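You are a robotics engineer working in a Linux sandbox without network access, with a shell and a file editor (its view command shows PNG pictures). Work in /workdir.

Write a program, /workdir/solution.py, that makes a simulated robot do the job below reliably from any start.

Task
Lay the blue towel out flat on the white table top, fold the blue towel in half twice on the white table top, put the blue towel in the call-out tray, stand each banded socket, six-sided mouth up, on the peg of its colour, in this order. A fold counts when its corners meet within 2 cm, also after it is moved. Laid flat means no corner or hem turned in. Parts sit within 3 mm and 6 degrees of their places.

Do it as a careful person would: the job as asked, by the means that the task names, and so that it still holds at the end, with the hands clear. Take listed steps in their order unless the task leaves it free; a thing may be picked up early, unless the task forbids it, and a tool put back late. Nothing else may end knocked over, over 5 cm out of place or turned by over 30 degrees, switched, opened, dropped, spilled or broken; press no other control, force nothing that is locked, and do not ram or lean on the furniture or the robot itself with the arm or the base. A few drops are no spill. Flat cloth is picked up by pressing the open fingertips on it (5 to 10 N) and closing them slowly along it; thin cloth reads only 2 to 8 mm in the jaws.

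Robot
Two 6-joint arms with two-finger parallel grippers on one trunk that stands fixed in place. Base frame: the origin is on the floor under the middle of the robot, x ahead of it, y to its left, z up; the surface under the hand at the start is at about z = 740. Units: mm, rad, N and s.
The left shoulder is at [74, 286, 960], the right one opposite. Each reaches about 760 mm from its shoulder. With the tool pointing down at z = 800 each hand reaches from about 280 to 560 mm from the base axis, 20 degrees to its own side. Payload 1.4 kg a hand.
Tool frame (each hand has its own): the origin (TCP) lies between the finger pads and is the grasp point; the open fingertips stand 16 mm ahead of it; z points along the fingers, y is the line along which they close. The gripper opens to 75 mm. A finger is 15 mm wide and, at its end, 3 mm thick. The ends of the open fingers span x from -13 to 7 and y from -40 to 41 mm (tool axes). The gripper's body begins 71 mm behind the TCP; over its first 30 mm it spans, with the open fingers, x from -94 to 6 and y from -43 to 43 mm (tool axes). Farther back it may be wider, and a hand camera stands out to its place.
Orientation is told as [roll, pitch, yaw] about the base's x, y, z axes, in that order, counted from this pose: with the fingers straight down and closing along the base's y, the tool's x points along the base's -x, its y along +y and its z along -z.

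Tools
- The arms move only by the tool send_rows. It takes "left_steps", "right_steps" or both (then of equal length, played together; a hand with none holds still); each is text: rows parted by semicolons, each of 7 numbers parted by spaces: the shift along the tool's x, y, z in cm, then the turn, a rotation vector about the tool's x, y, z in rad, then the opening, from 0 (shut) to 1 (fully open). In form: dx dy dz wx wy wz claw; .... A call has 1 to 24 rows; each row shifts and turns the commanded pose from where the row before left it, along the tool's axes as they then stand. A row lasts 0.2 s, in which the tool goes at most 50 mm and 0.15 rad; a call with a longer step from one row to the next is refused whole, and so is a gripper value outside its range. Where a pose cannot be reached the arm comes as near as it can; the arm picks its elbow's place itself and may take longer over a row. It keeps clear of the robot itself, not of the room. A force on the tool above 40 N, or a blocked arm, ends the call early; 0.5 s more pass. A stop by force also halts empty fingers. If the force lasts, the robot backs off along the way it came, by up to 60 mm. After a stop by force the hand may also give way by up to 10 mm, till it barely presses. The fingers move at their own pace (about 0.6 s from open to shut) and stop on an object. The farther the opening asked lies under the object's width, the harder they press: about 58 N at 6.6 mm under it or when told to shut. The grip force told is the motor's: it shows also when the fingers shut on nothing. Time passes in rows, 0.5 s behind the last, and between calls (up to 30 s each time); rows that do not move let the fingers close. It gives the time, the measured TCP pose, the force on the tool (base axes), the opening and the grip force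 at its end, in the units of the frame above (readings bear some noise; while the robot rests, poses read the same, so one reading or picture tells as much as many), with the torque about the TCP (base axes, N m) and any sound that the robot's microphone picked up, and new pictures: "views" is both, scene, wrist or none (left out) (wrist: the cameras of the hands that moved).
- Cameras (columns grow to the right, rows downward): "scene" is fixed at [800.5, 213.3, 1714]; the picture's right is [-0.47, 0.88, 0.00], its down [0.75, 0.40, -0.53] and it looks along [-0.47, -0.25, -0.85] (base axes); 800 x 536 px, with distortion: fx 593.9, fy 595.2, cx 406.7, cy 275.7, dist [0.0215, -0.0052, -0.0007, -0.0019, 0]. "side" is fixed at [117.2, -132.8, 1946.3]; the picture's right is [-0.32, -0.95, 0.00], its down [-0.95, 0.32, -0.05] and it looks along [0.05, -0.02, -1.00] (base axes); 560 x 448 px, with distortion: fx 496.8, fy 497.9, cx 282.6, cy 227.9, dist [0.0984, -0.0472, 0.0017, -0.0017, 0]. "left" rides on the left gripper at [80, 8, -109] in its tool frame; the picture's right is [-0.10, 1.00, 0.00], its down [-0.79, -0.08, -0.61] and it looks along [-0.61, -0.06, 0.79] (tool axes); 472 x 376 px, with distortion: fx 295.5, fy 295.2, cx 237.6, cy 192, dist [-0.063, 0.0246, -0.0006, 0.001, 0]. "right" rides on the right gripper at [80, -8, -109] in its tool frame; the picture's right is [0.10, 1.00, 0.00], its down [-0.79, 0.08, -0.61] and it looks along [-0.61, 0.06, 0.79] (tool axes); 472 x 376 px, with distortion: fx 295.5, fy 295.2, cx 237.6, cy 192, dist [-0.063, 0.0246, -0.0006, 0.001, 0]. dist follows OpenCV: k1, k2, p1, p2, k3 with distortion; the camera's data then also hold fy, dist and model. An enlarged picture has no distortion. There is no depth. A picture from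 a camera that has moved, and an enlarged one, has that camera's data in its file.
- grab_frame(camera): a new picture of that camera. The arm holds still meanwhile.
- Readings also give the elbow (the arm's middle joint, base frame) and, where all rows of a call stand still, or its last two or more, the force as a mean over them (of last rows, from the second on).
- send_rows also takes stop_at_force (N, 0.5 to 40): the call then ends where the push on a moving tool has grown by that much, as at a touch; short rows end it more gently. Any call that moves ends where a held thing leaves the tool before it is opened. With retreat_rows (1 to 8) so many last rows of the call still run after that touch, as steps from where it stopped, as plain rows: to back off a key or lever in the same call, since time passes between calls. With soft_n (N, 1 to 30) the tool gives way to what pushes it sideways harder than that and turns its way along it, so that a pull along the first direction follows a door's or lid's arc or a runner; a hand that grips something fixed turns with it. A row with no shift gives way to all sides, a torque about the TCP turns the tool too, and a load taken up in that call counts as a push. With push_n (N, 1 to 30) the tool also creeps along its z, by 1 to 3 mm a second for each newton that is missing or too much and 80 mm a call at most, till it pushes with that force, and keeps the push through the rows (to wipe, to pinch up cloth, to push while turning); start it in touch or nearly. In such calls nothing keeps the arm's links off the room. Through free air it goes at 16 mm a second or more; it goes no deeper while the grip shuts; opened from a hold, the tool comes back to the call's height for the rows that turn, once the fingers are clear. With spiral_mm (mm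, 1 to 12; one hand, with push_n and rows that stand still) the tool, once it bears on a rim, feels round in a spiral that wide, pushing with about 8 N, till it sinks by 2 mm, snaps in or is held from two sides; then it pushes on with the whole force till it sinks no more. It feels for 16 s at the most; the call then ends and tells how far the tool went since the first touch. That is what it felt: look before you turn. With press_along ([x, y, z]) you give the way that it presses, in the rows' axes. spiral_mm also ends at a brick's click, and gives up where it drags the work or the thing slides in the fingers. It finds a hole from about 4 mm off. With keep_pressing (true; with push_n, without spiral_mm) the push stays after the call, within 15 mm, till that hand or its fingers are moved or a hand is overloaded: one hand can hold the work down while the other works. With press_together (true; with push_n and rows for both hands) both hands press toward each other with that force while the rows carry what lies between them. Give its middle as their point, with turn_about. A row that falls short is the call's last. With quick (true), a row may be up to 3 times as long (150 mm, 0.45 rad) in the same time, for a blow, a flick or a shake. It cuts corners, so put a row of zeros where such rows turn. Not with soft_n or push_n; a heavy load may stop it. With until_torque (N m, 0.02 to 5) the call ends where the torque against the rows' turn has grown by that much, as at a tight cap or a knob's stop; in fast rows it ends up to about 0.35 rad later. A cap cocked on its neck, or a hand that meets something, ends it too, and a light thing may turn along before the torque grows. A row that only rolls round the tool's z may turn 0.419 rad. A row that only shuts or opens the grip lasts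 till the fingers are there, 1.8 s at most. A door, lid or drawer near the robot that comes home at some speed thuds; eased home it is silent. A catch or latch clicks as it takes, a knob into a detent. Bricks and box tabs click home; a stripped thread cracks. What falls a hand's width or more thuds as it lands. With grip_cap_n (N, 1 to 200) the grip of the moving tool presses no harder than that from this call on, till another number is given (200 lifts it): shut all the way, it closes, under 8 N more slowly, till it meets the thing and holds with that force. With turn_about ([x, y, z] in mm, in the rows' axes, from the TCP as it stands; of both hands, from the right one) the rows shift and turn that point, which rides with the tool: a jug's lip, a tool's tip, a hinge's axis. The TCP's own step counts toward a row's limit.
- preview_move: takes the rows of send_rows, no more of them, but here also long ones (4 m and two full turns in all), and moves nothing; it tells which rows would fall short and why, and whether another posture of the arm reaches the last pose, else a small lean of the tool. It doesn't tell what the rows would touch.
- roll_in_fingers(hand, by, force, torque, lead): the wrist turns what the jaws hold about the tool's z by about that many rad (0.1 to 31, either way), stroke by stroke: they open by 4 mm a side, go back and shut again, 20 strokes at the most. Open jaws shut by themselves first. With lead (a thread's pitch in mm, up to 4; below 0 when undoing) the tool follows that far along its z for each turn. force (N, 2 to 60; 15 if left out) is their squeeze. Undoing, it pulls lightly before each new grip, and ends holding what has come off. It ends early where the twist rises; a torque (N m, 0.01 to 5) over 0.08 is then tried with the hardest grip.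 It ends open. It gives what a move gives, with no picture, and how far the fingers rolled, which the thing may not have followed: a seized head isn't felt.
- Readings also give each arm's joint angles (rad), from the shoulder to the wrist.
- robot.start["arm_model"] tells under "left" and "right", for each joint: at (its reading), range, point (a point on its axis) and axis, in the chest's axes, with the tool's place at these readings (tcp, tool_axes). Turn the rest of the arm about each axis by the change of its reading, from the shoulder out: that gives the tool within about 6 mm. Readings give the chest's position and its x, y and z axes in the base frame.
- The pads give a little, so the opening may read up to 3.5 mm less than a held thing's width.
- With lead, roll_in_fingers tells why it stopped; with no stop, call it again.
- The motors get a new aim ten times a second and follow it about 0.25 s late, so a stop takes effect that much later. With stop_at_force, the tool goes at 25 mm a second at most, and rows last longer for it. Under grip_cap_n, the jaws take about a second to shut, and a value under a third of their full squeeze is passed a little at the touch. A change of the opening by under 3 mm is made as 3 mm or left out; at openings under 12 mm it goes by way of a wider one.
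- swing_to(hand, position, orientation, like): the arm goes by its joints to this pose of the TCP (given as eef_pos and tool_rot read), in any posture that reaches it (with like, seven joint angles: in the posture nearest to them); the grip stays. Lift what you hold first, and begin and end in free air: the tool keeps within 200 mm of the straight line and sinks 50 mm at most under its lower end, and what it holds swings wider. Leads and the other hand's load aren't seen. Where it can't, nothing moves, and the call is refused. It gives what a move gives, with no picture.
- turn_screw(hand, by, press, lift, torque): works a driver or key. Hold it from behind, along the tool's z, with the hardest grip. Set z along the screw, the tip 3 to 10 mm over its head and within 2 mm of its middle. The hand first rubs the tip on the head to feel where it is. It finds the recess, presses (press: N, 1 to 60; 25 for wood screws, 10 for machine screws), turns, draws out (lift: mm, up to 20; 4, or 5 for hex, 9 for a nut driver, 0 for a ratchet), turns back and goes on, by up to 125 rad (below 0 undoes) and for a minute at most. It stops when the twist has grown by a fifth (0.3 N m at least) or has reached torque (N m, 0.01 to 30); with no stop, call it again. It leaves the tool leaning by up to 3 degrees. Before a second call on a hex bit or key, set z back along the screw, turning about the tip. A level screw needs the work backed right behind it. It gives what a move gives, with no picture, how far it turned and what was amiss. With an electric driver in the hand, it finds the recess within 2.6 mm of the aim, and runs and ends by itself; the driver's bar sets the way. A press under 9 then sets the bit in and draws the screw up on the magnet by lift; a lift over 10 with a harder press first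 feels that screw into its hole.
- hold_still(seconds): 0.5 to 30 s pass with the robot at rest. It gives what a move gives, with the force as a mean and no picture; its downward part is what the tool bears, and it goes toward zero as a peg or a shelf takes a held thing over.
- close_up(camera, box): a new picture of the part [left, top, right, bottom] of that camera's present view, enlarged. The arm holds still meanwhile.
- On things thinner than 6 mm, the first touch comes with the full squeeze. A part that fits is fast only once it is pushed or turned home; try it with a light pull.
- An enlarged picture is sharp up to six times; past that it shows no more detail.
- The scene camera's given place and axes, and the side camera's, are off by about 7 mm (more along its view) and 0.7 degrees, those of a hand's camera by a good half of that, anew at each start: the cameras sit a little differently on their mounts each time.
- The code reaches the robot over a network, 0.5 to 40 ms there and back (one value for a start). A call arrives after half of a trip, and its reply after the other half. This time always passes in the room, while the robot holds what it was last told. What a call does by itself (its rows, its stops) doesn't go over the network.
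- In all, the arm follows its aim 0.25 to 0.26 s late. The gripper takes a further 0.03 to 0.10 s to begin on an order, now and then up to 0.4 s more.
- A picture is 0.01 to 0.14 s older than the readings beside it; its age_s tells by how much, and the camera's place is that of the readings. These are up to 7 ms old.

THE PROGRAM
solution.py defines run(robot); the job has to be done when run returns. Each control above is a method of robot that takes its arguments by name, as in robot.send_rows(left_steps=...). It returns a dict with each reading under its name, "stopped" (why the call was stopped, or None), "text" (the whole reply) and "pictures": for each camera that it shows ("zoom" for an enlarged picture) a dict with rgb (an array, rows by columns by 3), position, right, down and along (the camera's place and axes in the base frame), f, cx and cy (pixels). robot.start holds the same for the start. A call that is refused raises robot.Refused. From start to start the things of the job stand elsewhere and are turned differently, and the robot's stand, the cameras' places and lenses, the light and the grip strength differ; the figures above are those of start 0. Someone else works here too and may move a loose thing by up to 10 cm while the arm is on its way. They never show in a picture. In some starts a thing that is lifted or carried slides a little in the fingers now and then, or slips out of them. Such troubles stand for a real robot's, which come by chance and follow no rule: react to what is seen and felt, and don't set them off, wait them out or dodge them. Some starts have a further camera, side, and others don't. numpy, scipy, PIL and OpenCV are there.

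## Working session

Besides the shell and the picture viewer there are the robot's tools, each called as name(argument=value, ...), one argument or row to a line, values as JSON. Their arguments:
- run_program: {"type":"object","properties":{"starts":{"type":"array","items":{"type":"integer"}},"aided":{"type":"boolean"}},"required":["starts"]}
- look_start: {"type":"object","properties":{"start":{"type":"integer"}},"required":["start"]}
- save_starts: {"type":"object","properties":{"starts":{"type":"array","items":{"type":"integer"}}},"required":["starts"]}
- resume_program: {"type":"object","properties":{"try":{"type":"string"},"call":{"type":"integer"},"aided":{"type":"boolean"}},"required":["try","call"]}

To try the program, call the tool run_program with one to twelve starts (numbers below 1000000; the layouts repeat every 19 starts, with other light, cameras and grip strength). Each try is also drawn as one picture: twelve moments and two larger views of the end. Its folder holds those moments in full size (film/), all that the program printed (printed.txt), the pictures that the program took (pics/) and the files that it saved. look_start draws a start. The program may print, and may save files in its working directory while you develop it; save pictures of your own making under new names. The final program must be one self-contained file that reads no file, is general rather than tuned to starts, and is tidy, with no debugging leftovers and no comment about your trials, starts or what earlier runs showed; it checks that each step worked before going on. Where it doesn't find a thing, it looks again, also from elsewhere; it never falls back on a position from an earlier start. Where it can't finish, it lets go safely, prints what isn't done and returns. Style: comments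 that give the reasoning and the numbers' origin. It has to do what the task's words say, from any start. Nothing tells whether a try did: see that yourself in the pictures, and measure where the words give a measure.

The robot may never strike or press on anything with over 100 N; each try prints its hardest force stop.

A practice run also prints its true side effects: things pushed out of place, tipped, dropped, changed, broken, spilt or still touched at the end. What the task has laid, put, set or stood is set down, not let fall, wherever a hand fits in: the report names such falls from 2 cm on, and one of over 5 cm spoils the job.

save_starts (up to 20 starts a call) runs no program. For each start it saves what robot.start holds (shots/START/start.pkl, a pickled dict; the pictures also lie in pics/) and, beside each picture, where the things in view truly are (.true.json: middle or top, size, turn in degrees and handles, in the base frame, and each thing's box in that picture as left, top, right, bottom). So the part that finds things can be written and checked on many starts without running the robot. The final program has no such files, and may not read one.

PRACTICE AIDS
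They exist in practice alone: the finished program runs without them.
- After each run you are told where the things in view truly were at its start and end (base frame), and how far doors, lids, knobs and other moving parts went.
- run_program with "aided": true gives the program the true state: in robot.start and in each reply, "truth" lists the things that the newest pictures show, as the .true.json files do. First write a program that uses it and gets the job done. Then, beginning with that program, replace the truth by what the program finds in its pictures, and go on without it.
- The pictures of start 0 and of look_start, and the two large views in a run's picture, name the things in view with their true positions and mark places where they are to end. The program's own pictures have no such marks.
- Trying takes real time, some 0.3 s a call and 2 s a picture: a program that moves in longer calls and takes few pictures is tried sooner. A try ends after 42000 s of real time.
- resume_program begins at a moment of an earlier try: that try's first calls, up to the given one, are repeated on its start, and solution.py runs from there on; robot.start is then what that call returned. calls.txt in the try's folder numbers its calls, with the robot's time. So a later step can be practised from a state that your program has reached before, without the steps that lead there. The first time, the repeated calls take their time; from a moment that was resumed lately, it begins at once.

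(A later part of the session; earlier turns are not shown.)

```bash
cd /workdir; cat src/64_fold.py src/80_job.py; ls runs/130_start66 runs/130_start71 | head -20; du -sh runs
```

```text
# ----------------------------------------------------------------------------------------------
# Planning the folds and the way into the tray
# ----------------------------------------------------------------------------------------------

PACKET_LONG, PACKET_WIDE = TOWEL_LONG / 2, TOWEL_SHORT / 2
# Outlines of a well-folded towel, as measured: folded once, folded twice, and lying in the bay, 4 mm nearer to the cameras.
STRIP, PACKET, PACKET_IN_BAY = (434.0, 145.0), (217.0, 151.0), (222.0, 152.0)
END_INSET = 22.0  # from the short hems to the pinches of the first fold
HALF_DROP = (TOWEL_SHORT - PINCH_OPENING) / 2  # how far the halves hang under these pinches
CREASE_GRIP, CREASE_OPENING = (25.0, 7.5), 45.0  # for the second fold: from the short hem and from the first crease
# The second fold's half circle: degrees, height, tilt, and what is added to the radius. It starts slack, so that the
# cloth buckles and is not dragged. It ends high, as the whole weight of the upper half would draw the lower one along.
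PAGE_TURN = ((20, 60, 0.0, -8), (35, 60, 0.2, -8), (50, 50, 0.4, -8), *((angle, 45, 0.4, 0) for angle in range(65, 141, 15)),
             (155, 55, 0.4, 0), (169, 55, 0.4, 2), (174.5, 35, 0.4, 2), (177.5, 15, 0.4, 3))
SPINE_OPENING, SPINE_DEEP = 36.0, 13.0  # from some 20 mm on, the inner finger pleats the top layer and draws it off the others
TRAILER = 110.0  # from the grip on the spine to the middle of what drags on the table
SCOOP_LEANS = (0.0, 0.1, -0.1, 0.2, -0.2, 0.3, -0.3, 0.4, -0.4, 0.5, 0.6)


def scoop_axes(yaw, lean, facing, layers, opening):
    """Tilted so that the outer fingertip runs on the table while the inner one bears on the layers."""
    return trailing(aim(yaw, lean), facing, layers / max(opening, 11.5))


class Bed:
    """Where the folded towel lies: from the first crease's left end, `along` that crease and `out` to the hems."""

    def __init__(self, corner, along, length=TOWEL_LONG):
        self.corner, self.along, self.out, self.length = at_height(corner, TABLE_Z), along, np.cross(UP, along), length

    def place(self, along, out, up=0.0):
        return self.corner + along * self.along + out * self.out + up * UP


class FoldPlans:
    """The hands' ways for a bed. Each plan comes with its strain: about the radians by which the arms'
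    reach keeps the hands off their best poses, and infinity where there is no way."""

    def __init__(self, shop):
        self.shop, self.rig = shop, shop.rig

    def best_bed(self):
        """The bed on which all three steps strain least. Swinging the hanging towel round would shift its halves."""
        shop, choices = self.shop, []
        for out, side, turn in product(range(45, 130, 15), range(-160, 50, 20), (-0.15, 0, 0.15)):
            bed = Bed(shop.lane.place(out, side), rot(turn * UP) @ shop.lane.side)
            corner = np.array([toward(angle) for angle in np.radians(np.arange(30, 151, 10))]) * np.hypot(PACKET_LONG + 10, PACKET_WIDE)
            swept = np.array([bed.place(along, out) for along in np.linspace(-10, TOWEL_LONG + 10, 9) for out in (-5, 60, 120, 190)]
                             + [bed.place(PACKET_LONG + along, out) for along, out, _ in corner])
            if shop.gap(swept).min() > 15 and shop.edge.depth(swept).min() > 10:
                choices.append((self.first_fold(bed)[0] + abs(turn) + abs(side) / 1000, bed))
        best = (np.inf, None)
        for strain, bed in sorted(choices, key=lambda choice: choice[0]):
            strain += self.page_turn(Bed(bed.place(0, -12), bed.along))[0] if strain < best[0] else 0  # the crease may land this much nearer
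            strain += self.into_tray(Bed(bed.place(PACKET_LONG, 0), bed.along))[0] if strain < best[0] else 0
            best = min(best, (strain, bed), key=lambda choice: choice[0])
        if best[1] is None:
            raise GiveUp('there is no place on the table where the hands can fold the towel')
        log('bed', '%.2f' % best[0], fmt(best[1].corner), '%.0f' % np.degrees(heading(best[1].along)))
        return best[1]

    def first_fold(self, bed, leans=(0.4, 0.2)):
        """Strain and poses that lower the hanging halves and draw them toward the robot, crease first.

        The fingers trail where the arm needs that for its reach.
        """
        paths, strain = {}, 0.0
        for hand, along, lean in zip(HANDS, (END_INSET, TOWEL_LONG - END_INSET), leans):
            paths[hand], R = [], aim(heading(bed.along), lean)
            for out, up in ((190, HALF_DROP + 37), (186, HALF_DROP + 12), (136, HALF_DROP - 16), (36, 24), (16, SET_DOWN + 2)):
                tip = bed.place(along, out, up)
                trail = next((t for t in np.arange(0, 0.9, 0.1) if self.rig.room(hand, tip, trailing(R, -bed.out, t)) > 0.05), None)
                if trail is None:
                    return np.inf, None
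                paths[hand].append((tip, trailing(R, -bed.out, trail)))
                strain += trail / 6
        return strain, paths

    @staticmethod
    def half_circle(bed, lean):
        """Poses that lead the crease's left end round its middle to the right end. The fingers lean only at the start."""
        poses = []
        for angle, up, tilt, more in PAGE_TURN:
            spoke = rot(-np.radians(angle) * UP) @ -bed.along
            tip = bed.place(bed.length / 2, 0, up) + (bed.length / 2 - CREASE_GRIP[0] + more) * spoke
            poses.append((tip, trailing(aim(heading(spoke), lean * max(1 - angle / 140, 0)), np.cross(spoke, UP), tilt)))
        return poses

    def page_turn(self, bed):
        """Strain, and the right hand's lean at the crease's left end."""
        for lean in SCOOP_LEANS:
            scoop = [(bed.place(*CREASE_GRIP, up), scoop_axes(heading(-bed.along), lean, -bed.out, 3, CREASE_OPENING)) for up in (0, 30, 60, 100)]
            if all(self.rig.room('right', *pose) > 0.08 for pose in scoop + self.half_circle(bed, lean)):
                return 2 * abs(lean), lean
        return np.inf, None

    def drag_way(self, packet):
        """The fingers' way with the spine, from the packet's left end over the tray's near rim into the bay.

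        The packet follows like a trailer. Lists the fingers' place and the packet's heading.
        """
        forward, step = self.shop.into_bay(), 10.0
        # The way keeps to the left, the first crease's side, so that the loose corners stay off the bay's wall.
        wall = at_height(self.shop.rail.place(BAY_CENTRE) - BAY_HALF[1] * forward + 8 * np.cross(UP, forward), TABLE_Z)
        tip, course = packet.place(SPINE_DEEP + 15, PACKET_WIDE / 2), heading(-packet.along)
        tail, way, last = tip + TRAILER * packet.along, [], PACKET_LONG - SPINE_DEEP + 20
        while (tip - wall) @ forward < last and len(way) < 150:
            ahead = wall + ((tip - wall) @ forward + 70) * forward
            course += np.clip(wrap(heading(ahead - tip) - course), -step / 80, step / 80)
            tip = tip + step * toward(course)
            tail = tip - TRAILER * unit(tip - tail)
            # The rim is 28 mm high, and the spine droops beside the fingers.
            up = np.interp((tip - wall) @ forward, [-110, -45, 20, 90, last - 20, last], [28, 48, 56, 52, 42, 26])
            way.append((tip + up * UP, heading(tip - tail)))
        return way[::-1][::4][::-1]

    def into_tray(self, packet):
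        """Strain, hand, spot and yaw and lean for the scoop, and poses into the bay."""
        rig, shop, way, best = self.rig, self.shop, self.drag_way(packet), (np.inf, None, None, None)
        tails = np.array([tip - TRAILER * toward(course) for tip, course in way])
        crossing = np.abs(shop.rail.tray_gap(tails) - 60).argmin()
        strain = 2 * abs(wrap(way[crossing][1] - heading(shop.into_bay()))) + sum(dist(tails, place).min() < 115 for place in shop.sockets.values())
        spot, facing = packet.place(SPINE_DEEP - SPINE_OPENING / 2, PACKET_WIDE / 2), -packet.along
        for hand, turn in product(HANDS, (-np.pi / 2, np.pi / 2)):
            yaw = heading(facing) + turn
            for lean in SCOOP_LEANS:
                first, last = (scoop_axes(yaw, lean, facing, 4, opening) for opening in (SPINE_OPENING, 0))
                if min(rig.room(hand, spot, first), rig.room(hand, spot + 120 * UP, first), rig.room(hand, spot - 45 * facing, last)) > 0.06:
                    steps = [self.drawing(hand, tip, course, turn) for tip, course in way]
                    best = min(best, (strain + 2 * abs(lean) + max(off for off, _ in steps), hand, (spot, yaw, lean), [pose for _, pose in steps]),
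                               key=lambda choice: choice[0])
                    break
        return best

    def drawing(self, hand, tip, course, turn):
        """Strain and pose of a hand that draws the packet. It leans outward and lags in its turn as its reach needs."""
        tipping = np.cross(unit(at_height(tip - SHOULDER[hand], 0)), UP)
        for lean, lag in sorted(product(np.arange(0, 1.25, 0.1), np.arange(-0.6, 0.61, 0.15)), key=lambda off: np.abs(off).sum()):
            R = rot(tipping * lean) @ trailing(aim(course + turn + lag), toward(course), 0.3)
            if self.rig.room(hand, tip, R, 0) > 0.05:
                return lean + abs(lag), (tip, R)
        return np.inf, None


# ----------------------------------------------------------------------------------------------
# Folding the towel and putting it in the tray
# ----------------------------------------------------------------------------------------------

class Towel(Laying):
    def __init__(self, shop):
        super().__init__(shop)
        self.plans = FoldPlans(shop)
        self.along = shop.lane.side  # the way that the towel's long hems run
        self.retries = 0

    def fold_into_tray(self):
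        """Takes the towel from state to state. A step that has left it as it lay is tried again;
        if that does not help, or if a step has spoilt it, it is laid out anew."""
        steps = self.fold_lengthwise, self.fold_across, self.put_in_tray
        states = (self.is_flat,
                  lambda outline: self.is_folded(outline, STRIP),
                  lambda outline: self.is_folded(outline, PACKET),
                  self.is_in_tray)
        outline, done = self.lay_out(False), 0
        while done < len(steps):
            made = steps[done](outline)
            self.put_down()
            outline = self.survey()[0]
            log('STEP', done, made); fold_data(self, done + made)
            if made and states[done + 1](outline):
                done, self.retries = done + 1, 0
            elif self.retries < 2 and states[done](outline):
                self.retries += 1
            else:
                outline, done, self.retries = self.lay_out(True), 0, 0

    def fold_lengthwise(self, outline):
        """Both hands pinch the towel along its middle and lift it: the ridge becomes the crease,
        and the halves hang corner to corner. Then it is laid on the table again."""
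        rig, bed = self.rig, self.plans.best_bed()
        box = outline.rectangle(self.lane.side)
        ends = np.array([box[0] + box[3], box[1] + box[2]]) / 2
        along = unit(ends[1] - ends[0])
        spots = ends + np.outer([END_INSET, -END_INSET], along)
        # A hand keeps one lean all the way, so as not to wring the crease.
        leans = [[lean for lean in np.arange(0, 0.81, 0.05) if all(rig.room(hand, spot + up * UP, aim(heading(along), lean)) > 0.06 for up in (0, 90))]
                 for hand, spot in zip(HANDS, spots)]
        strain, leans = min(((self.plans.first_fold(bed, pair)[0] + sum(pair), pair) for pair in product(*leans)), default=(np.inf, None))
        log('fold1', strain, leans)
        grips = strain < np.inf and self.aim_at(outline, {hand: (spot, aim(heading(along), lean)) for hand, spot, lean in zip(HANDS, spots, leans)}, 100)
        if not (grips and self.close_on(grips)):
            return False
        if not self.carry({hand: [(at_height(rig.tip(hand), CLOTH_Z + HALF_DROP + 40), rig.axes(hand))] for hand in HANDS}, speed=100):
            return False
        spare = dist(*spots) - (TOWEL_LONG - 2 * END_INSET)
        paths = self.plans.first_fold(bed, leans)[1]
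        paths['right'] = [(tip + spare * bed.along, R) for tip, R in paths['right']]
        if not self.carry(paths, speed=100):
            return False
        self.let_go(HANDS, -bed.out)
        self.middle, self.along = bed.place(TOWEL_LONG / 2, PACKET_WIDE / 2), bed.along
        return True

    def bed_of(self, outline):
        """Set by the far corners, so that a fold across the bed's middle brings these together."""
        box = outline.rectangle(self.along)
        along = unit(box[2] - box[3])
        return Bed(box[0], along, (box[2] + box[3] - 2 * box[0]) @ along)

    def scoop(self, hand, spot, yaw, lean, facing, layers, opening):
        """Takes all layers at a folded edge: the inner finger pins them while the outer one runs under them
        from the bare table. The hand follows by half of the jaws' stroke, which keeps the inner finger at rest."""
        def motion(a, b):
            before, after = (scoop_axes(yaw, lean, facing, layers, gap) for gap in (a, b))
            return np.r_[(b - a) / 2 * facing, rotvec(after @ before.T)]

        return self.close_on({hand: (spot, scoop_axes(yaw, lean, facing, layers, opening))}, opening, 7.5, 2.0 * layers, motion=motion)

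    def fold_across(self, outline):
        """The right hand scoops up the crease at the left end, and turns that half over like a page.

        The crease is stiff and leads the rest of the half round with it, so the layers stay as they lie.
        The hand's own camera first finds both of the crease's ends.
        """
        seen = self.bed_of(outline)
        lean, ends = self.plans.page_turn(seen)[1], []
        log('fold2', fmt(seen.corner), '%.0f' % np.degrees(heading(seen.along)), lean, '%.0f' % seen.length)
        if lean is None:
            return False
        for along, R in ((seen.length - CREASE_GRIP[0], trailing(aim(heading(seen.along)), -seen.out, 0.2)),
                         (CREASE_GRIP[0], scoop_axes(heading(-seen.along), lean, -seen.out, 3, CREASE_OPENING))):
            exact = self.aim_at(outline, {'right': (seen.place(along, CREASE_GRIP[1]), R)}, 120)
            if exact is None:
                return False
            ends.append(exact['right'][0])
        along = unit(ends[0] - ends[1])
        bed = Bed(Bed(ends[1], along).place(*np.negative(CREASE_GRIP)), along, dist(*ends) + 2 * CREASE_GRIP[0])
        if not self.scoop('right', ends[1], heading(-along), lean, -bed.out, 3, CREASE_OPENING):
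            return False
        snap(self, 'scooped', seen)
        poses = self.plans.half_circle(bed, lean)
        if not (self.carry({'right': poses[:-2]}, speed=80) and self.carry({'right': poses[-2:]}, speed=SLOW)):
            return False
        snap(self, 'turned')
        self.let_go(['right'], -bed.out, 34.0)
        self.middle, self.along = bed.place(1.5 * PACKET_LONG, PACKET_WIDE / 2), bed.along
        return True

    def put_in_tray(self, outline):
        """Scoops up the packet's spine and draws it over the rim. The rest stays flat, so the layers keep their places."""
        rig = self.rig
        self.shop.follow_tray()
        packet, forward = self.bed_of(outline), self.shop.into_bay()
        _, hand, grip, poses = self.plans.into_tray(packet)
        log('into tray', hand, '%.2f' % _, grip and grip[2])
        if hand is None:
            return False
        spot, yaw, lean = grip
        spot = spot + 3 * self.retries * packet.along  # a spine that got away is taken deeper
        exact = self.aim_at(outline, {hand: (spot, scoop_axes(yaw, lean, -packet.along, 4, SPINE_OPENING))}, 120)
        if not (exact and self.scoop(hand, exact[hand][0], yaw, lean, -packet.along, 4, SPINE_OPENING)):
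            return False
        snap(self, 'scooped')
        if not self.carry({hand: poses}, speed=80):
            return False
        snap(self, 'dragged')
        R = rig.axes(hand)
        ahead = 25 * R[:, 1] * np.sign(R[:, 1] @ forward)
        rig.jaws[hand] = 50.0  # the outer finger makes way for the spine to unroll, and must not sink in doing so
        rig.shift(hand, at_height(ahead, abs(ahead[2])), speed=SLOW, rest=2)
        rig.shift(hand, 20 * UP - 50 * R[:, 2], speed=SLOW)
        self.middle, self.along = poses[-1][0] - 70 * forward, -forward
        return True

    def is_folded(self, outline, size):
        """Layers that miss each other by the task's 20 mm make a side 10 mm too long. A corner that is turned in
        leaves the outline blunt, or shows as a line on the layers under it."""
        box = outline.rectangle(self.along)
        over = dist(box, np.roll(box, -1, 0)) - np.tile(size, 2)
        blunt = dist(box[:, None], outline.rim).min(1)
        log('folded? over', fmt(over), 'blunt', fmt(blunt), 'area %.3f' % (outline.area / np.prod(size)), 'line %.3f' % outline.sharpest_line(box[2]))
        return np.abs(over).max() < 8.5 and blunt.max() < 16 and outline.area < 1.07 * np.prod(size) and outline.sharpest_line(box[2]) < 0.033

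    def is_in_tray(self, outline):
        self.shop.follow_tray()
        rail = self.shop.rail
        beyond = (np.abs(rail.local(outline.rim) - BAY_CENTRE)[:, :2] - BAY_HALF).max()
        log('beyond the bay %.0f' % beyond)
        return self.is_folded(outline, PACKET_IN_BAY) and beyond < 8


# ----------------------------------------------------------------------------------------------
# The job
# ----------------------------------------------------------------------------------------------

TIME_LIMIT = 6000.0  # s; four times what the job usually takes


class Shop:
    """What is known of the workplace: the tray, the table's edge, the sockets and the towel's lane."""

    def __init__(self, rig, calibration):
        self.rig, self.rail = rig, calibration.rail
        self.edge = TableEdge(self.rail, [fitted for name, _, fitted, _ in calibration.sightings if name in HANDS]
                              + [self.rail.seen_from(view) for view in rig.fixed.values()])
        self.sockets = {}
        self.lane = None
        self.bay_filling = 0.0
        rig.ground = self.ground

    def gap(self, points, but=None):
        """Distance on the table to the tray or the nearest socket's side."""
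        gaps = [self.rail.tray_gap(points)] + [dist(points, place) - 14 for k, place in self.sockets.items() if k != but]
        return np.min(gaps, 0)

    def ground(self, points):
        """Height of what stands near the points."""
        heights = [np.where(self.rail.tray_gap(points) < 25, RAIL_Z + PEG_HEIGHT - 1, TABLE_Z)]
        heights += [np.where(dist(points, place) < 39, place[2] + HALF_LENGTH + 1, TABLE_Z) for place in self.sockets.values()]
        return np.max(heights, 0)

    def out_of_time(self, share=1.0):
        return self.rig.reply['clock'] > share * TIME_LIMIT

    def follow_tray(self):
        """Checks in the fixed cameras whether the tray has been moved, and notes its new place if so."""
        rail, fits = self.rail, []
        for name in self.rig.fixed:
            view = self.rig.look_at(name, rail.place([(x, y, 0) for x in (-140, 120) for y in (-260, 260)]))
            score, found = search_rail(view, rail.origin, 120, rail.yaw + np.radians(np.arange(-30, 31, 3)))
            fit, shift, turn = Sight(view, found.origin).fit_rail(found, found.origin, 200)
            log('tray', name, '%.2f %.2f' % (score, fit), fmt(found.origin + shift - rail.origin, 1), '%.3f' % (found.yaw + turn - rail.yaw))
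            if score > 0.2 and fit > 0.2:
                fits.append((fit, Rail(*(found.origin + shift)[:2], found.yaw + turn)))
        if fits and all(dist(found.place(PEGS), rail.place(PEGS)).max() > 6 for _, found in fits):
            self.rail = max(fits, key=lambda fit: fit[0])[1]

    def into_bay(self):
        """The bay's long axis, pointing away from the lane."""
        return self.rail.R[:, 1] * np.sign(self.rail.R[:, 1] @ (self.rail.origin - self.lane.place(0, TOWEL_LONG / 2)))

    def free_for_fingers(self, points):
        in_bay = (np.abs(self.rail.local(points) - BAY_CENTRE)[..., :2] < BAY_HALF - 15).all(-1)
        return in_bay | (self.gap(points) > 20) & (self.edge.depth(points) > 8) & (chest_gap(at_height(points, 800)) > 10)

    def bed(self, points):
        """Height of what a thing at the points rests on: the table, the rail, or the bay's floor and what is in it."""
        on_rail = self.rail.local(points)[..., 0] < BAY_CENTRE[0] - BAY_HALF[0]
        return np.where(self.rail.tray_gap(points) > 0, TABLE_Z, np.where(on_rail, RAIL_Z, TABLE_Z + 4 + self.bay_filling))


def clear_lane(shop, sockets):
    """Chooses the towel's lane, and moves aside the sockets that the towel would sweep over."""
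    sockets.survey(range(9))
    shop.lane = lane = Lane(shop.rail, shop.edge, shop.sockets.values())
    corners = [lane.place(out, side) for out in (0, lane.depth - 30) for side in (0, TOWEL_DIAGONAL)]
    corners.append(shop.rail.place(BAY_CENTRE) - BAY_HALF[1] * shop.into_bay())
    swept = cv2.convexHull(np.float32(np.vstack([Cloth(shop).survey()[0].rim, corners])[:, :2]))
    sockets.clear(lambda place, margin: -cv2.pointPolygonTest(swept, (float(place[0]), float(place[1])), True) < SOCKET_BERTH + margin)


def let_go_safely(rig):
    """Lowers whatever is still held till it rests, and takes the hands away."""
    for hand in HANDS:
        if rig.jaws[hand] == 0 and rig.opening(hand) > 0.7:
            rig.go(hand, at_height(rig.tip(hand), min(rig.tip(hand)[2], CARRY_Z + HALF_LENGTH)), speed=100)
            rig.set_jaws(hand, [0] * 20, push_n=2.0, press_along=(rig.axes(hand).T @ -UP).tolist())
            rig.set_jaws(hand, [PINCH_OPENING] * 3)
    rig.park()


def run(robot):
    rig = Rig(robot)
    undone = 'the towel is not folded in the tray, and the sockets are not on their pegs'
    try:
        calibration = Calibration(rig)
        calibration.run()
        shop = Shop(rig, calibration)
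        sockets = Sockets(shop)
        clear_lane(shop, sockets)
        Towel(shop).fold_into_tray()
        undone, shop.bay_filling = 'not all sockets are on their pegs', 10.0
        missing = sockets.stand_all()
        print('Not done: no socket stands on the peg for ' + ', '.join(missing) if missing else 'The job is done.')
    except (GiveUp, robot.Refused) as reason:
        print('Not done: %s (%s).' % (undone, reason))
    let_go_safely(rig)
runs/130_start66:

runs/130_start71:
1.1G	runs
```

```bash
cd /workdir/dev; cat lay4.py; python3 lay4.py 124 2>&1 | cut -c1-220 | head -150
```

```text
"""one line a start: each lay's kind and the area that it left; near flat also true face (g/B), believed turn, flaws"""
import sys, glob, re, pickle, numpy as np
for d in sorted(glob.glob('/workdir/runs/%s_start*' % sys.argv[1]), key=lambda d: int(d.split('start')[1])):
    if len(sys.argv) > 2 and d.split('start')[1] not in sys.argv[2:]: continue
    L = open(d + '/log.txt').read().split('\n'); kind = '-'; out = []; air = ''
    lane = pickle.load(open(d + '/state.pkl', 'rb'))['lane']; A = np.array([lane['side'], lane['out']])
    for i, l in enumerate(L):
        if l.startswith('     towel'): c = np.array(eval(l.split()[1]), float)
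        if l.startswith('lowest'): air = 'A'
        if l.startswith('LAY'): kind = air + l.split()[1][0] + ('X' if l.split()[2] in ('None', 'False') else ''); air = ''
        if l.startswith('pressed corner'): kind = 'p'
        if l.startswith('RES state'): out.append('S' + l[9]); kind = '-'
        if l.startswith('flat?'):
            a = l.split(); s = '%s%.0f' % (kind, 100 * float(a[5]))
            if float(a[5]) > 0.85:
                nl = int(np.argmax(((c - c.mean(0)) @ A.T) @ (-1, -1)))
                s += '(%s%s %s %s)' % ('gB'[nl % 2], {'True': 'T', 'False': 'F', 'None': '?'}[a[9]], a[3][1:-1], a[7][1:-1])
            out.append(s); kind = 'w'
    print(d.split('start')[1] + ':', ' '.join(out))
19: -20 Ao63 i98(BT -2,5,9,3 12,1,3,4) o74 i100(gF 2,0,0,1 0,15,2,5) p100(gF 1,0,0,1 0,15,2,4) o72 o76 i91(gF 13,33,-3,5 3,8,4,3) w99(gF 2,10,-1,-1 1,11,3,3) p99(gF 1,10,-1,-1 1,11,3,4) S1 S2 S3
20: -21 Ao64 i94(BT -1,13,-1,3 4,2,3,4) o69 i89(gF -6,42,-4,31 1,9,2,4) w99(gF -3,12,-3,1 0,6,1,4) w100(gF -3,8,-1,0 0,6,1,4) S1 S2 S3
25: -19 AoX34 Ao67 i93(BT -3,24,1,20 1,2,3,0) o69 i100(gF -1,0,0,1 2,2,3,2) S1 S2 S3
27: -22 AoX48 Ao59 i99(BT -2,4,5,2 4,1,5,3) o68 i100(gF 1,1,1,4 1,3,3,2) S1 S2 S3
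29: -18 Ao62 i97(BT 3,2,-3,4 9,0,8,2) o69 i96(gF 3,25,-6,2 0,4,5,4) w100(gF -2,8,-4,0 1,2,4,3) S1 S2 S3
30: -24 Ao66 i30 AoX37 AoX36 AoX32 AoX33 AoX37 AoX35 AoX48 Ao69 i98(BT 0,7,3,1 13,3,5,5) o69 i100(gF -1,1,4,4 1,1,2,10) p100(gF 0,1,3,4 1,1,2,7) S1 S2 S3
32: -22 AoX44 AoX32 AoX29 Ao63 i94(BT -1,16,0,27 8,5,6,7) o60 i100(gF -4,9,0,2 1,7,3,3) S1 S2 S3
33: -20 Ao57 i90(B? 9,8,0,35 0,6,5,6) w90(B? 9,7,0,35 1,7,4,5) i98(BT 4,2,3,3 4,1,4,5) o70 i101(gF -3,2,2,1 1,4,2,1) S1 S2 S3
34: -20 Ao29 AoX44
35: -20 Ao32 Ao33 AoX45 AoX32 Ao41 AoX43 Ao73 i99(gF -2,18,5,1 1,9,4,2) w96(gF 0,41,4,4 1,9,4,1) i90(gF 2,37,1,36 1,6,5,4) w93(gF 11,50,4,10 3,6,4,3) w92(gF 16,55,6,16 3,6,5,2) i91(gF 15,72,3,4 1,8,5,2) w91(gF 19,72,2,4 
36: -19 Ao56 i89(g? -3,34,-4,35 3,3,2,6) w100(gF -5,5,-4,1 1,2,2,6) S1 S2 S3
37: -16 AoX33 AoX28 Ao56 o54 i102(BF -5,2,-2,0 1,2,2,1) S1 S2 -27 AoX32 Ao67 i92(g? 5,3,-1,55 7,3,2,5) w91(g? 7,3,-1,56 5,5,2,5) i100(gF 4,2,4,4 4,2,1,25) p100(gF 4,2,4,4 3,2,1,25) o76 o68 i101(gF -4,-2,-2,1 1,4,2,20) p1
```

```bash
cd /workdir; du -sh runs/124_start35/* | sort -h | tail -4; du -sh shots tmp pics; cat dev/off.py; cat dev/c2.py; cat build.sh
```

```text
612K	runs/124_start35/v046_scene.png
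988K	runs/124_start35/views.pkl
1.5M	runs/124_start35/film.png
3.0M	runs/124_start35/state.pkl
166M	shots
18M	tmp
4.0K	pics
import sys, pickle, glob, json
sys.path.insert(0, '/workdir/dev')
from core import *
np.set_printoptions(suppress=True, linewidth=200, precision=1)
def fmt(a, n=0):
    a = np.round(np.asarray(a, float), n)
    return str((a.astype(int) if n == 0 else a).tolist()).replace(' ', '')
import core
core.fmt = fmt; core.Q = {}; core.log = lambda *a, **k: None
def views(run):
    out = {}
    for d in pickle.load(open('/workdir/runs/%s/views.pkl' % run, 'rb')):
        pic = dict(d['pic']); im = cv2.imread('/workdir/runs/%s/v%03d_%s.png' % (run, d['n'], d['name']))
        if im is None: continue
        pic['rgb'] = im[..., ::-1].copy()
        v = View(pic, d['p'], d['R']); v.d = d; v.name = d['name']; v.n = d['n']; out[d['n']] = v
    return out
def start(n): return pickle.load(open('/workdir/shots/%d/start.pkl' % n, 'rb'))
def save(name, rgb): cv2.imwrite('/workdir/tmp/' + name, np.clip(np.nan_to_num(rgb), 0, 255).astype(np.uint8)[..., ::-1])
def rig_of(run):
    s = pickle.load(open('/workdir/runs/%s/state.pkl' % run, 'rb')); rig = Rig.__new__(Rig); rig.arms = {}; rig.jaws = {h: 75.0 for h in HANDS}
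    for h in HANDS:
        a = Arm.__new__(Arm); a.hand = h; a.error, a.mount = s['arms'][h]; rig.arms[h] = a
    shop = Shop.__new__(Shop); shop.rig, shop.rail = rig, Rail(*s['rail']); rig.ground = shop.ground
    shop.edge = TableEdge.__new__(TableEdge); vars(shop.edge).update(s['edge']); shop.lane = Lane.__new__(Lane); vars(shop.lane).update(s['lane']); shop.sockets = dict(s['sockets']); shop.bay_filling = 10.0
    return rig, shop, s
"""c2.py cols size half RUN:n ... : crops round the towel"""
from off import *
cols, size, half = map(int, sys.argv[1:4]); out = []; cache = {}
for a in sys.argv[4:]:
    run, n = a.split(':'); V = cache.setdefault(run, None) or views(run); cache[run] = V; v = V[int(n)]
    b = blueness(v) > 0.2; lab, k = ndimage.label(b); c = v.d['corners']
    u = v.pixels(c.mean(0)) if c is not None else v.size / 2
    sizes = np.bincount(lab.ravel()); cand = [j for j in range(1, k + 1) if sizes[j] > 1500]
    j = min(cand, key=lambda j: np.abs(np.argwhere(lab == j)[:, ::-1] - u).sum(1).min()); P = np.argwhere(lab == j)[:, ::-1]
    m = (P.min(0) + P.max(0)) / 2; h = np.ptp(P, axis=0).max() / 2 * half / 100; s = size / 2 / h
    im = cv2.warpAffine(v.rgb, np.array([[s, 0, size / 2 - s * m[0]], [0, s, size * .4 - s * m[1]]]), (size, int(size * .8)), flags=cv2.INTER_CUBIC)
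    cv2.putText(im, a, (5, 15), 0, .5, (255, 255, 0), 1); out.append(im)
while len(out) % cols: out.append(out[0] * 0)
save('a.png', np.vstack([np.hstack(out[k:k + cols]) for k in range(0, len(out), cols)]))
#!/bin/bash
# build.sh            -> final program;  build.sh dev/x.py -> with debug hooks and that run()
cd /workdir
if [ -z "$1" ]; then python3 dev/strip.py; else cat src/[0-9]*.py dev/debug.py "$@" > solution.py; fi
python3 -c "import ast;ast.parse(open('solution.py').read())"
cat src/[0-9]*.py > dev/core.py
python3 - <<'PY'
import ast, collections, glob
t = ast.parse(''.join(open(f).read() for f in sorted(glob.glob('/workdir/src/[0-9]*.py')))); c = collections.Counter()
for n in t.body:
    if isinstance(n, ast.Assign): c.update(x.id for x in ast.walk(n.targets[0]) if isinstance(x, ast.Name))
    elif isinstance(n, (ast.FunctionDef, ast.ClassDef)): c[n.name] += 1
if max(c.values()) > 1: print('DUPLICATE NAMES', [k for k, v in c.items() if v > 1])
PY
```

```bash
cd /workdir; cat src/50_outline.py; sed -n 40,78p src/45_table.py
```

```text
# ----------------------------------------------------------------------------------------------
# The towel's outline on the table
# ----------------------------------------------------------------------------------------------

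TOWEL_LONG, TOWEL_SHORT = 432.0, 294.0  # measured on the flat towel
TOWEL_DIAGONAL = np.hypot(TOWEL_LONG, TOWEL_SHORT)
TOWEL_AREA = TOWEL_LONG * TOWEL_SHORT
CLOTH_Z = TABLE_Z + 2.0


def balanced(view, blur):
    """The picture's logarithm, without the colour cast that its grey parts show."""
    light = np.log(cv2.GaussianBlur(view.rgb.astype(np.float32), (0, 0), blur) + 6)
    cast = light - light[..., 2:]
    grey = (np.abs(cast) < [0.35, 0.2, 1]).all(-1) & (light[..., 1] > np.log(50))
    return light - np.median(cast[grey], 0) if grey.any() else light


def blueness(view):
    """About 0.5 on the towel, 0.25 in its sheen and 0 on the table."""
    r, g, b = np.moveaxis(balanced(view, 0.7), -1, 0)
    return np.minimum(0.55 * (b - r), 1.2 * (b - g))


class Corner:
    """A point that juts out of the outline. `trust` tells how much it looks like a true corner."""

    def __init__(self, point, sides, trust):
        self.point, self.sides, self.trust = point, sides, trust


class Outline:
    """The blue patch nearest to a place, as one view shows it on the table. Gaps narrower than `bridge` are filled."""

    def __init__(self, view, near, half, tray, least_area=8000.0, bridge=1):
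        self.view = view
        self.plan = Plan(at_height(near, CLOTH_Z), half, 1.0)
        points = self.plan.points()
        values = view.sample(points, blueness(view))
        blue = cv2.morphologyEx(np.uint8((np.nan_to_num(values) > 0.17) & ~tray(points)), cv2.MORPH_OPEN, np.ones((3, 3), np.uint8))
        blue = cv2.morphologyEx(blue, cv2.MORPH_CLOSE, cv2.getStructuringElement(cv2.MORPH_ELLIPSE, (bridge, bridge)))
        patches = [c[:, 0] for c in cv2.findContours(blue, cv2.RETR_EXTERNAL, cv2.CHAIN_APPROX_NONE)[0]
                   if cv2.contourArea(c) > least_area]
        self.found = bool(patches)
        if not self.found:
            return
        patch = min(patches, key=lambda c: dist(self.plan.place(c), near).min())
        self.mask = cv2.fillPoly(np.zeros_like(blue), [patch], 1)
        self.depths = cv2.distanceTransform(np.pad(self.mask, 1), cv2.DIST_L2, 5)[1:-1, 1:-1]
        self.area = float(self.mask.sum())
        rim = self.plan.place(patch)
        length = np.r_[0, np.cumsum(dist(rim, np.roll(rim, -1, 0)))]
        closed = np.vstack([rim, rim[:1]])
        self.rim = np.stack([np.interp(np.arange(0, length[-1], 1.05), length, c) for c in closed.T], 1)  # about 1 mm apart
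        self.middle = self.plan.place(np.argwhere(self.mask).mean(0)[::-1])

    def depth(self, points):
        """How far inside the outline the points lie."""
        cells = self.plan.cells(points)
        return ndimage.map_coordinates(self.depths, [cells[..., 1], cells[..., 0]], order=1)

    def extreme(self, direction):
        return self.rim[(self.rim @ direction).argmax()]

    def corners(self):
        """A true corner is a sharp right angle between straight hems; the end of a fold seldom is."""
        rim = ndimage.gaussian_filter1d(self.rim, 1.0, axis=0, mode='wrap')
        before, after = np.roll(rim, 22, 0) - rim, np.roll(rim, -22, 0) - rim
        angle = np.arccos(np.clip((before * after).sum(1) / np.linalg.norm(before, axis=1) / np.linalg.norm(after, axis=1), -1, 1))
        tips = np.flatnonzero((angle == ndimage.minimum_filter1d(angle, 35, mode='wrap')) & (angle < 2.5)
                              & (self.depth(rim + (before + after) / 3) > 0.5))
        corners = []
        for tip in tips:
            lines = [rim[(tip + way * np.arange(5, 36)) % len(rim)] for way in (-1, 1)]
            sides = [unit(line[-8:].mean(0) - line[:8].mean(0)) for line in lines]
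            bow = sum(np.cross(line - line.mean(0), side)[:, 2].std() for line, side in zip(lines, sides))
            along = np.linalg.lstsq(np.stack([sides[0], -sides[1]], 1), lines[1].mean(0) - lines[0].mean(0), rcond=None)[0]
            apex = lines[0].mean(0) + along[0] * sides[0]
            blunt = dist(apex, self.rim).min()
            skew = np.degrees(np.arcsin(np.clip(sides[0] @ sides[1], -1, 1)))
            trust = 1 / (1 + (skew / 14) ** 2 + (bow / 1.5) ** 2 + (blunt / 4) ** 2)
            corners.append(Corner(apex if blunt < 4 else rim[tip], sides, trust))
        return corners

    def hem_evidence(self, corner, held):
        """The share of the way from a corner to a held one along which a hem can be followed.

        A hem shows as the outline, or as a thin dark line where it lies on cloth; under cloth it does not show.
        """
        way = unit(at_height(held - corner, 0))
        along, across = np.arange(0, dist(held, corner) - 110), np.arange(-60.0, 61)  # the grip crumples the rest
        points = corner + along[:, None, None] * way + across[:, None] * np.cross(UP, way)
        light = np.log(10 + np.nan_to_num(self.view.sample(points))[..., 2])
        line = ndimage.gaussian_filter(light, (2.5, 1.5), order=(0, 2))
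        depth = self.depth(points)
        grain = np.median(np.abs(line[depth > 5])) + 1e-6 if (depth > 5).any() else 1.0
        shown = np.where(depth > 5, np.clip(line / grain / 3 - 0.7, 0, 1), depth > 0)
        best = np.where(np.abs(across) < 8, 0.0, -np.inf)
        for row in shown[:len(shown) // 4 * 4].reshape(-1, 4, len(across)).mean(1):  # the path may veer by 2 mm in 4
            best = row + ndimage.grey_dilation(best, structure=-0.12 * np.abs(np.arange(-2, 3)))
        return best.max() / (len(along) // 4)

    def sharpest_line(self, corner):
        """The steepest change of brightness, as a share a millimetre, near a corner but farther in than hems may lie.
        Smooth cloth gives 0.01 to 0.02, the edge of a flap 0.04 or more."""
        points = self.plan.points()
        slope = ndimage.gaussian_gradient_magnitude(np.log(10 + np.nan_to_num(self.view.sample(points))[..., 2]), 1.5)
        return np.percentile(np.r_[0, slope[(self.depths > 17) & (dist(points, corner) < 100)]], 99.3)

    def rectangle(self, along):
        """Where the hems of a four-sided outline meet. The first side runs nearest to `along`, and the
        third corner lies to the left of it."""
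        box = at_height(cv2.boxPoints(cv2.minAreaRect(self.rim[:, :2].astype(np.float32))), CLOTH_Z)
        if np.cross(box[1] - box[0], box[2] - box[1])[2] < 0:
            box = box[::-1]
        box = np.roll(box, -np.argmax([unit(b - a) @ along for a, b in zip(box, np.roll(box, -1, 0))]), 0)
        corners = []
        for k, corner in enumerate(box):
            ways = unit(box[k - 1] - corner), unit(box[(k + 1) % 4] - corner)
            u, v = ((self.rim - corner) @ way for way in ways)
            hems = u[(v > 20) & (v < 75) & (u < v)], v[(u > 20) & (u < 75) & (v < u)]
            corners.append(corner + sum(way * (np.median(hem) if len(hem) else 0) for way, hem in zip(ways, hems)))
        return np.array(corners)

    def pinch_spot(self, near, R, opening, inset, free):
        """The spot nearest to a point where both fingertips stand `inset` inside the cloth, or None."""
        spots = Plan(at_height(near, CLOTH_Z), 100, 2.0).points().reshape(-1, 3)
        half = R[:, 1] * (opening + 3) / 2  # a fingertip is 3 mm thick and 15 wide
        wide = np.cross(R[:, 1], UP) * 7.5
        spots = spots[np.minimum.reduce([self.depth(spots + k * half + j * wide) for k in (-1, 0, 1) for j in (-1, 1)]) >= inset]
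        behind = -R[:, 2] * 35 / -R[2, 2]  # where the fingers pass the height of a socket
        spots = spots[np.all([free(spots + k * half + j * behind) for k in (-1, 1) for j in (0, 1)], 0)]
        return spots[dist(spots, near).argmin()] if len(spots) else None

    def as_seen(self, spot, view, clear):
        """Where a hand's camera shows a spot of this outline, or None if the towel has been moved."""
        rim = ndimage.gaussian_filter1d(self.rim, 3.0, axis=0, mode='wrap')
        normals = np.cross(np.roll(rim, -4, 0) - np.roll(rim, 4, 0), UP)[::4]
        rim, normals = rim[::4], normals / np.linalg.norm(normals, axis=1, keepdims=True)
        normals *= np.sign(np.mean(self.depth(rim - 4 * normals) - self.depth(rim + 4 * normals)))
        across = np.arange(-20, 20.1, 0.5)
        lines = rim[:, None] + normals[:, None] * across[:, None]
        shown = clear(lines).all(1) & (dist(rim, view.p) < 2 * (view.p[2] - CLOTH_Z))  # flatter sights are too unsure
        if shown.sum() < 20:
            return None
        rim, normals = rim[shown], normals[shown]
        profiles = np.nan_to_num(view.sample(lines[shown], blueness(view)))
        offset, fall = peak_of(-ndimage.gaussian_filter1d(profiles, 2.0, order=1, axis=1), across)
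        found, nadir = rim + normals * offset[:, None], at_height(view.p, CLOTH_Z)
        spread = np.array([8.0, 8.0, 0.02, 0.012])  # shift, turn, and scale from an error in the camera's height

        def misfit(x):
            placed = spot + (rim - spot) @ rot([0, 0, x[2]]).T + [x[0], x[1], 0]
            return np.r_[((nadir + (placed - nadir) * (1 + x[3]) - found) * normals).sum(1) * (fall > 0.01) / 2, x / spread]

        fit = least_squares(misfit, np.zeros(4), loss='soft_l1', x_scale=spread)
        agree = (np.abs(fit.fun[:-4]) < 2) & (fall > 0.01)
        log('as_seen', fmt(fit.x, 3), len(agree), '%.2f' % agree.mean())
        return spot + [fit.x[0], fit.x[1], 0] if agree.mean() > 0.6 else None


def hanging_cloth(view):
    """The towel's tip is often as pale with sheen as the sky in a window, so pale pixels count only next to deep blue."""
    blue = blueness(view)
    return ndimage.binary_dilation(ndimage.binary_opening(blue > 0.22), iterations=14, mask=blue > 0.11)


def lowest_point(views, held, clear_of_fingers):
    """The lowest point of the cloth that hangs from `held`, carved from a hand camera's views, or None.

    A single view gives no depth; the cloth is then taken to hang straight under the hand.
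    """
    cell = 3.0
    points = Plan(at_height(held, 0), 135, cell).points() + np.arange(held[2] - 545, held[2] - 110, cell)[:, None, None, None] * UP
    cloth, seen = np.ones(points.shape[:-1], bool), 0
    for view in views:
        blue = view.sample(points, ndimage.maximum_filter(np.float32(hanging_cloth(view)), 5))
        clear = clear_of_fingers(view, points)
        cloth &= ~clear | (blue > 0.5)
        seen = seen + clear
    if len(views) == 1:
        cloth &= np.abs((points - held) @ unit(at_height(held - views[0].p, 0))) < 6
    parts, count = ndimage.label(cloth & (seen >= min(len(views), 3)), np.ones((3, 3, 3)))
    if not count:
        return None
    sizes = np.bincount(parts.ravel())
    towel = points[(parts > 0) & (sizes[parts] > 0.1 * sizes[1:].max())]
    bottom = towel[:, 2].min()
    tip = towel[towel[:, 2].argmin()]
    return at_height(towel[(towel[:, 2] < bottom + 20) & (dist(towel, tip) < 25)].mean(0), bottom + cell)
        x, y, yaw = (a.reshape(-1, 1) for a in np.meshgrid(np.arange(195.0, 400, 10), np.arange(-450.0, 450, 10),
                                                           np.arange(-0.6, 0.61, 0.05)))
        origin = np.c_[x, y, 0 * x + CLOTH_Z]
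        out, side = np.c_[np.cos(yaw), np.sin(yaw), 0 * x], np.c_[np.sin(yaw), -np.cos(yaw), 0 * x]
        near_left, far_left = origin, origin + TOWEL_SHORT * out
        near_right, far_right = near_left + TOWEL_DIAGONAL * side, far_left + TOWEL_DIAGONAL * side
        corners = np.array([near_left, far_left, near_right, far_right])
        beside = np.abs(rail.local(corners)[..., 1]).min(0) - TRAY_Y
        one_side = np.ptp(np.sign(rail.local(corners)[..., 1]), axis=0) == 0
        # The gripper's body needs 30 mm before the chest; the hem between the hands needs none.
        passing = origin + side * np.clip((CHEST[0, 1] - y) / side[:, 1:2], 0, TOWEL_DIAGONAL)
        fits = one_side & (beside > 45) & (edge.depth(corners).min(0) > 30) & (passing[:, 0] > CHEST[1, 0])
        # Held up, the towel may meet the table as far out as the tray and the left arm's 725 mm allow.
        runs = np.arange(TOWEL_SHORT, LONGEST_RUN, 5)[:, None, None]
        depths = TOWEL_SHORT + 5 * np.cumprod((rail.tray_gap(origin + runs * out) > 25)
                                              & (dist(origin + runs * out + 15 * side, SHOULDER['left']) < 725), 0).sum(0)
        # The near corners are pinched, which takes 100 mm more of the reach than letting go does.
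        strain = np.max([dist(near_left, SHOULDER['left']) + 100, dist(far_left, SHOULDER['left']),
                         dist(near_right, SHOULDER['right']) + 60, dist(far_right, SHOULDER['right']), dist(far_left, SHOULDER['right'])], 0)
        cost = np.maximum(strain, 560) + 0.1 * strain - depths + 60 * np.abs(yaw[:, 0]) + 1e4 * ~fits
        for socket in sockets:  # one that stands in the way has to be moved first
            cost = cost + 8 * (self.gap_of(socket - origin, out, side) < SOCKET_BERTH)
        best = cost.argmin()
        if not fits[best]:
            raise GiveUp('there is no room on the table to lay the towel out')
        self.origin, self.out, self.side, self.depth = origin[best], out[best], side[best], depths[best]

    @staticmethod
    def gap_of(offset, out, side):
        u, v = (offset * out).sum(-1), (offset * side).sum(-1)
        return np.hypot(u - np.clip(u, 0, TOWEL_SHORT), v - np.clip(v, 0, TOWEL_DIAGONAL))

    def gap(self, points):
        return self.gap_of(points - self.origin, self.out, self.side)

    def place(self, out, side, height=0.0):
        return self.origin + out * self.out + side * self.side + height * UP
```

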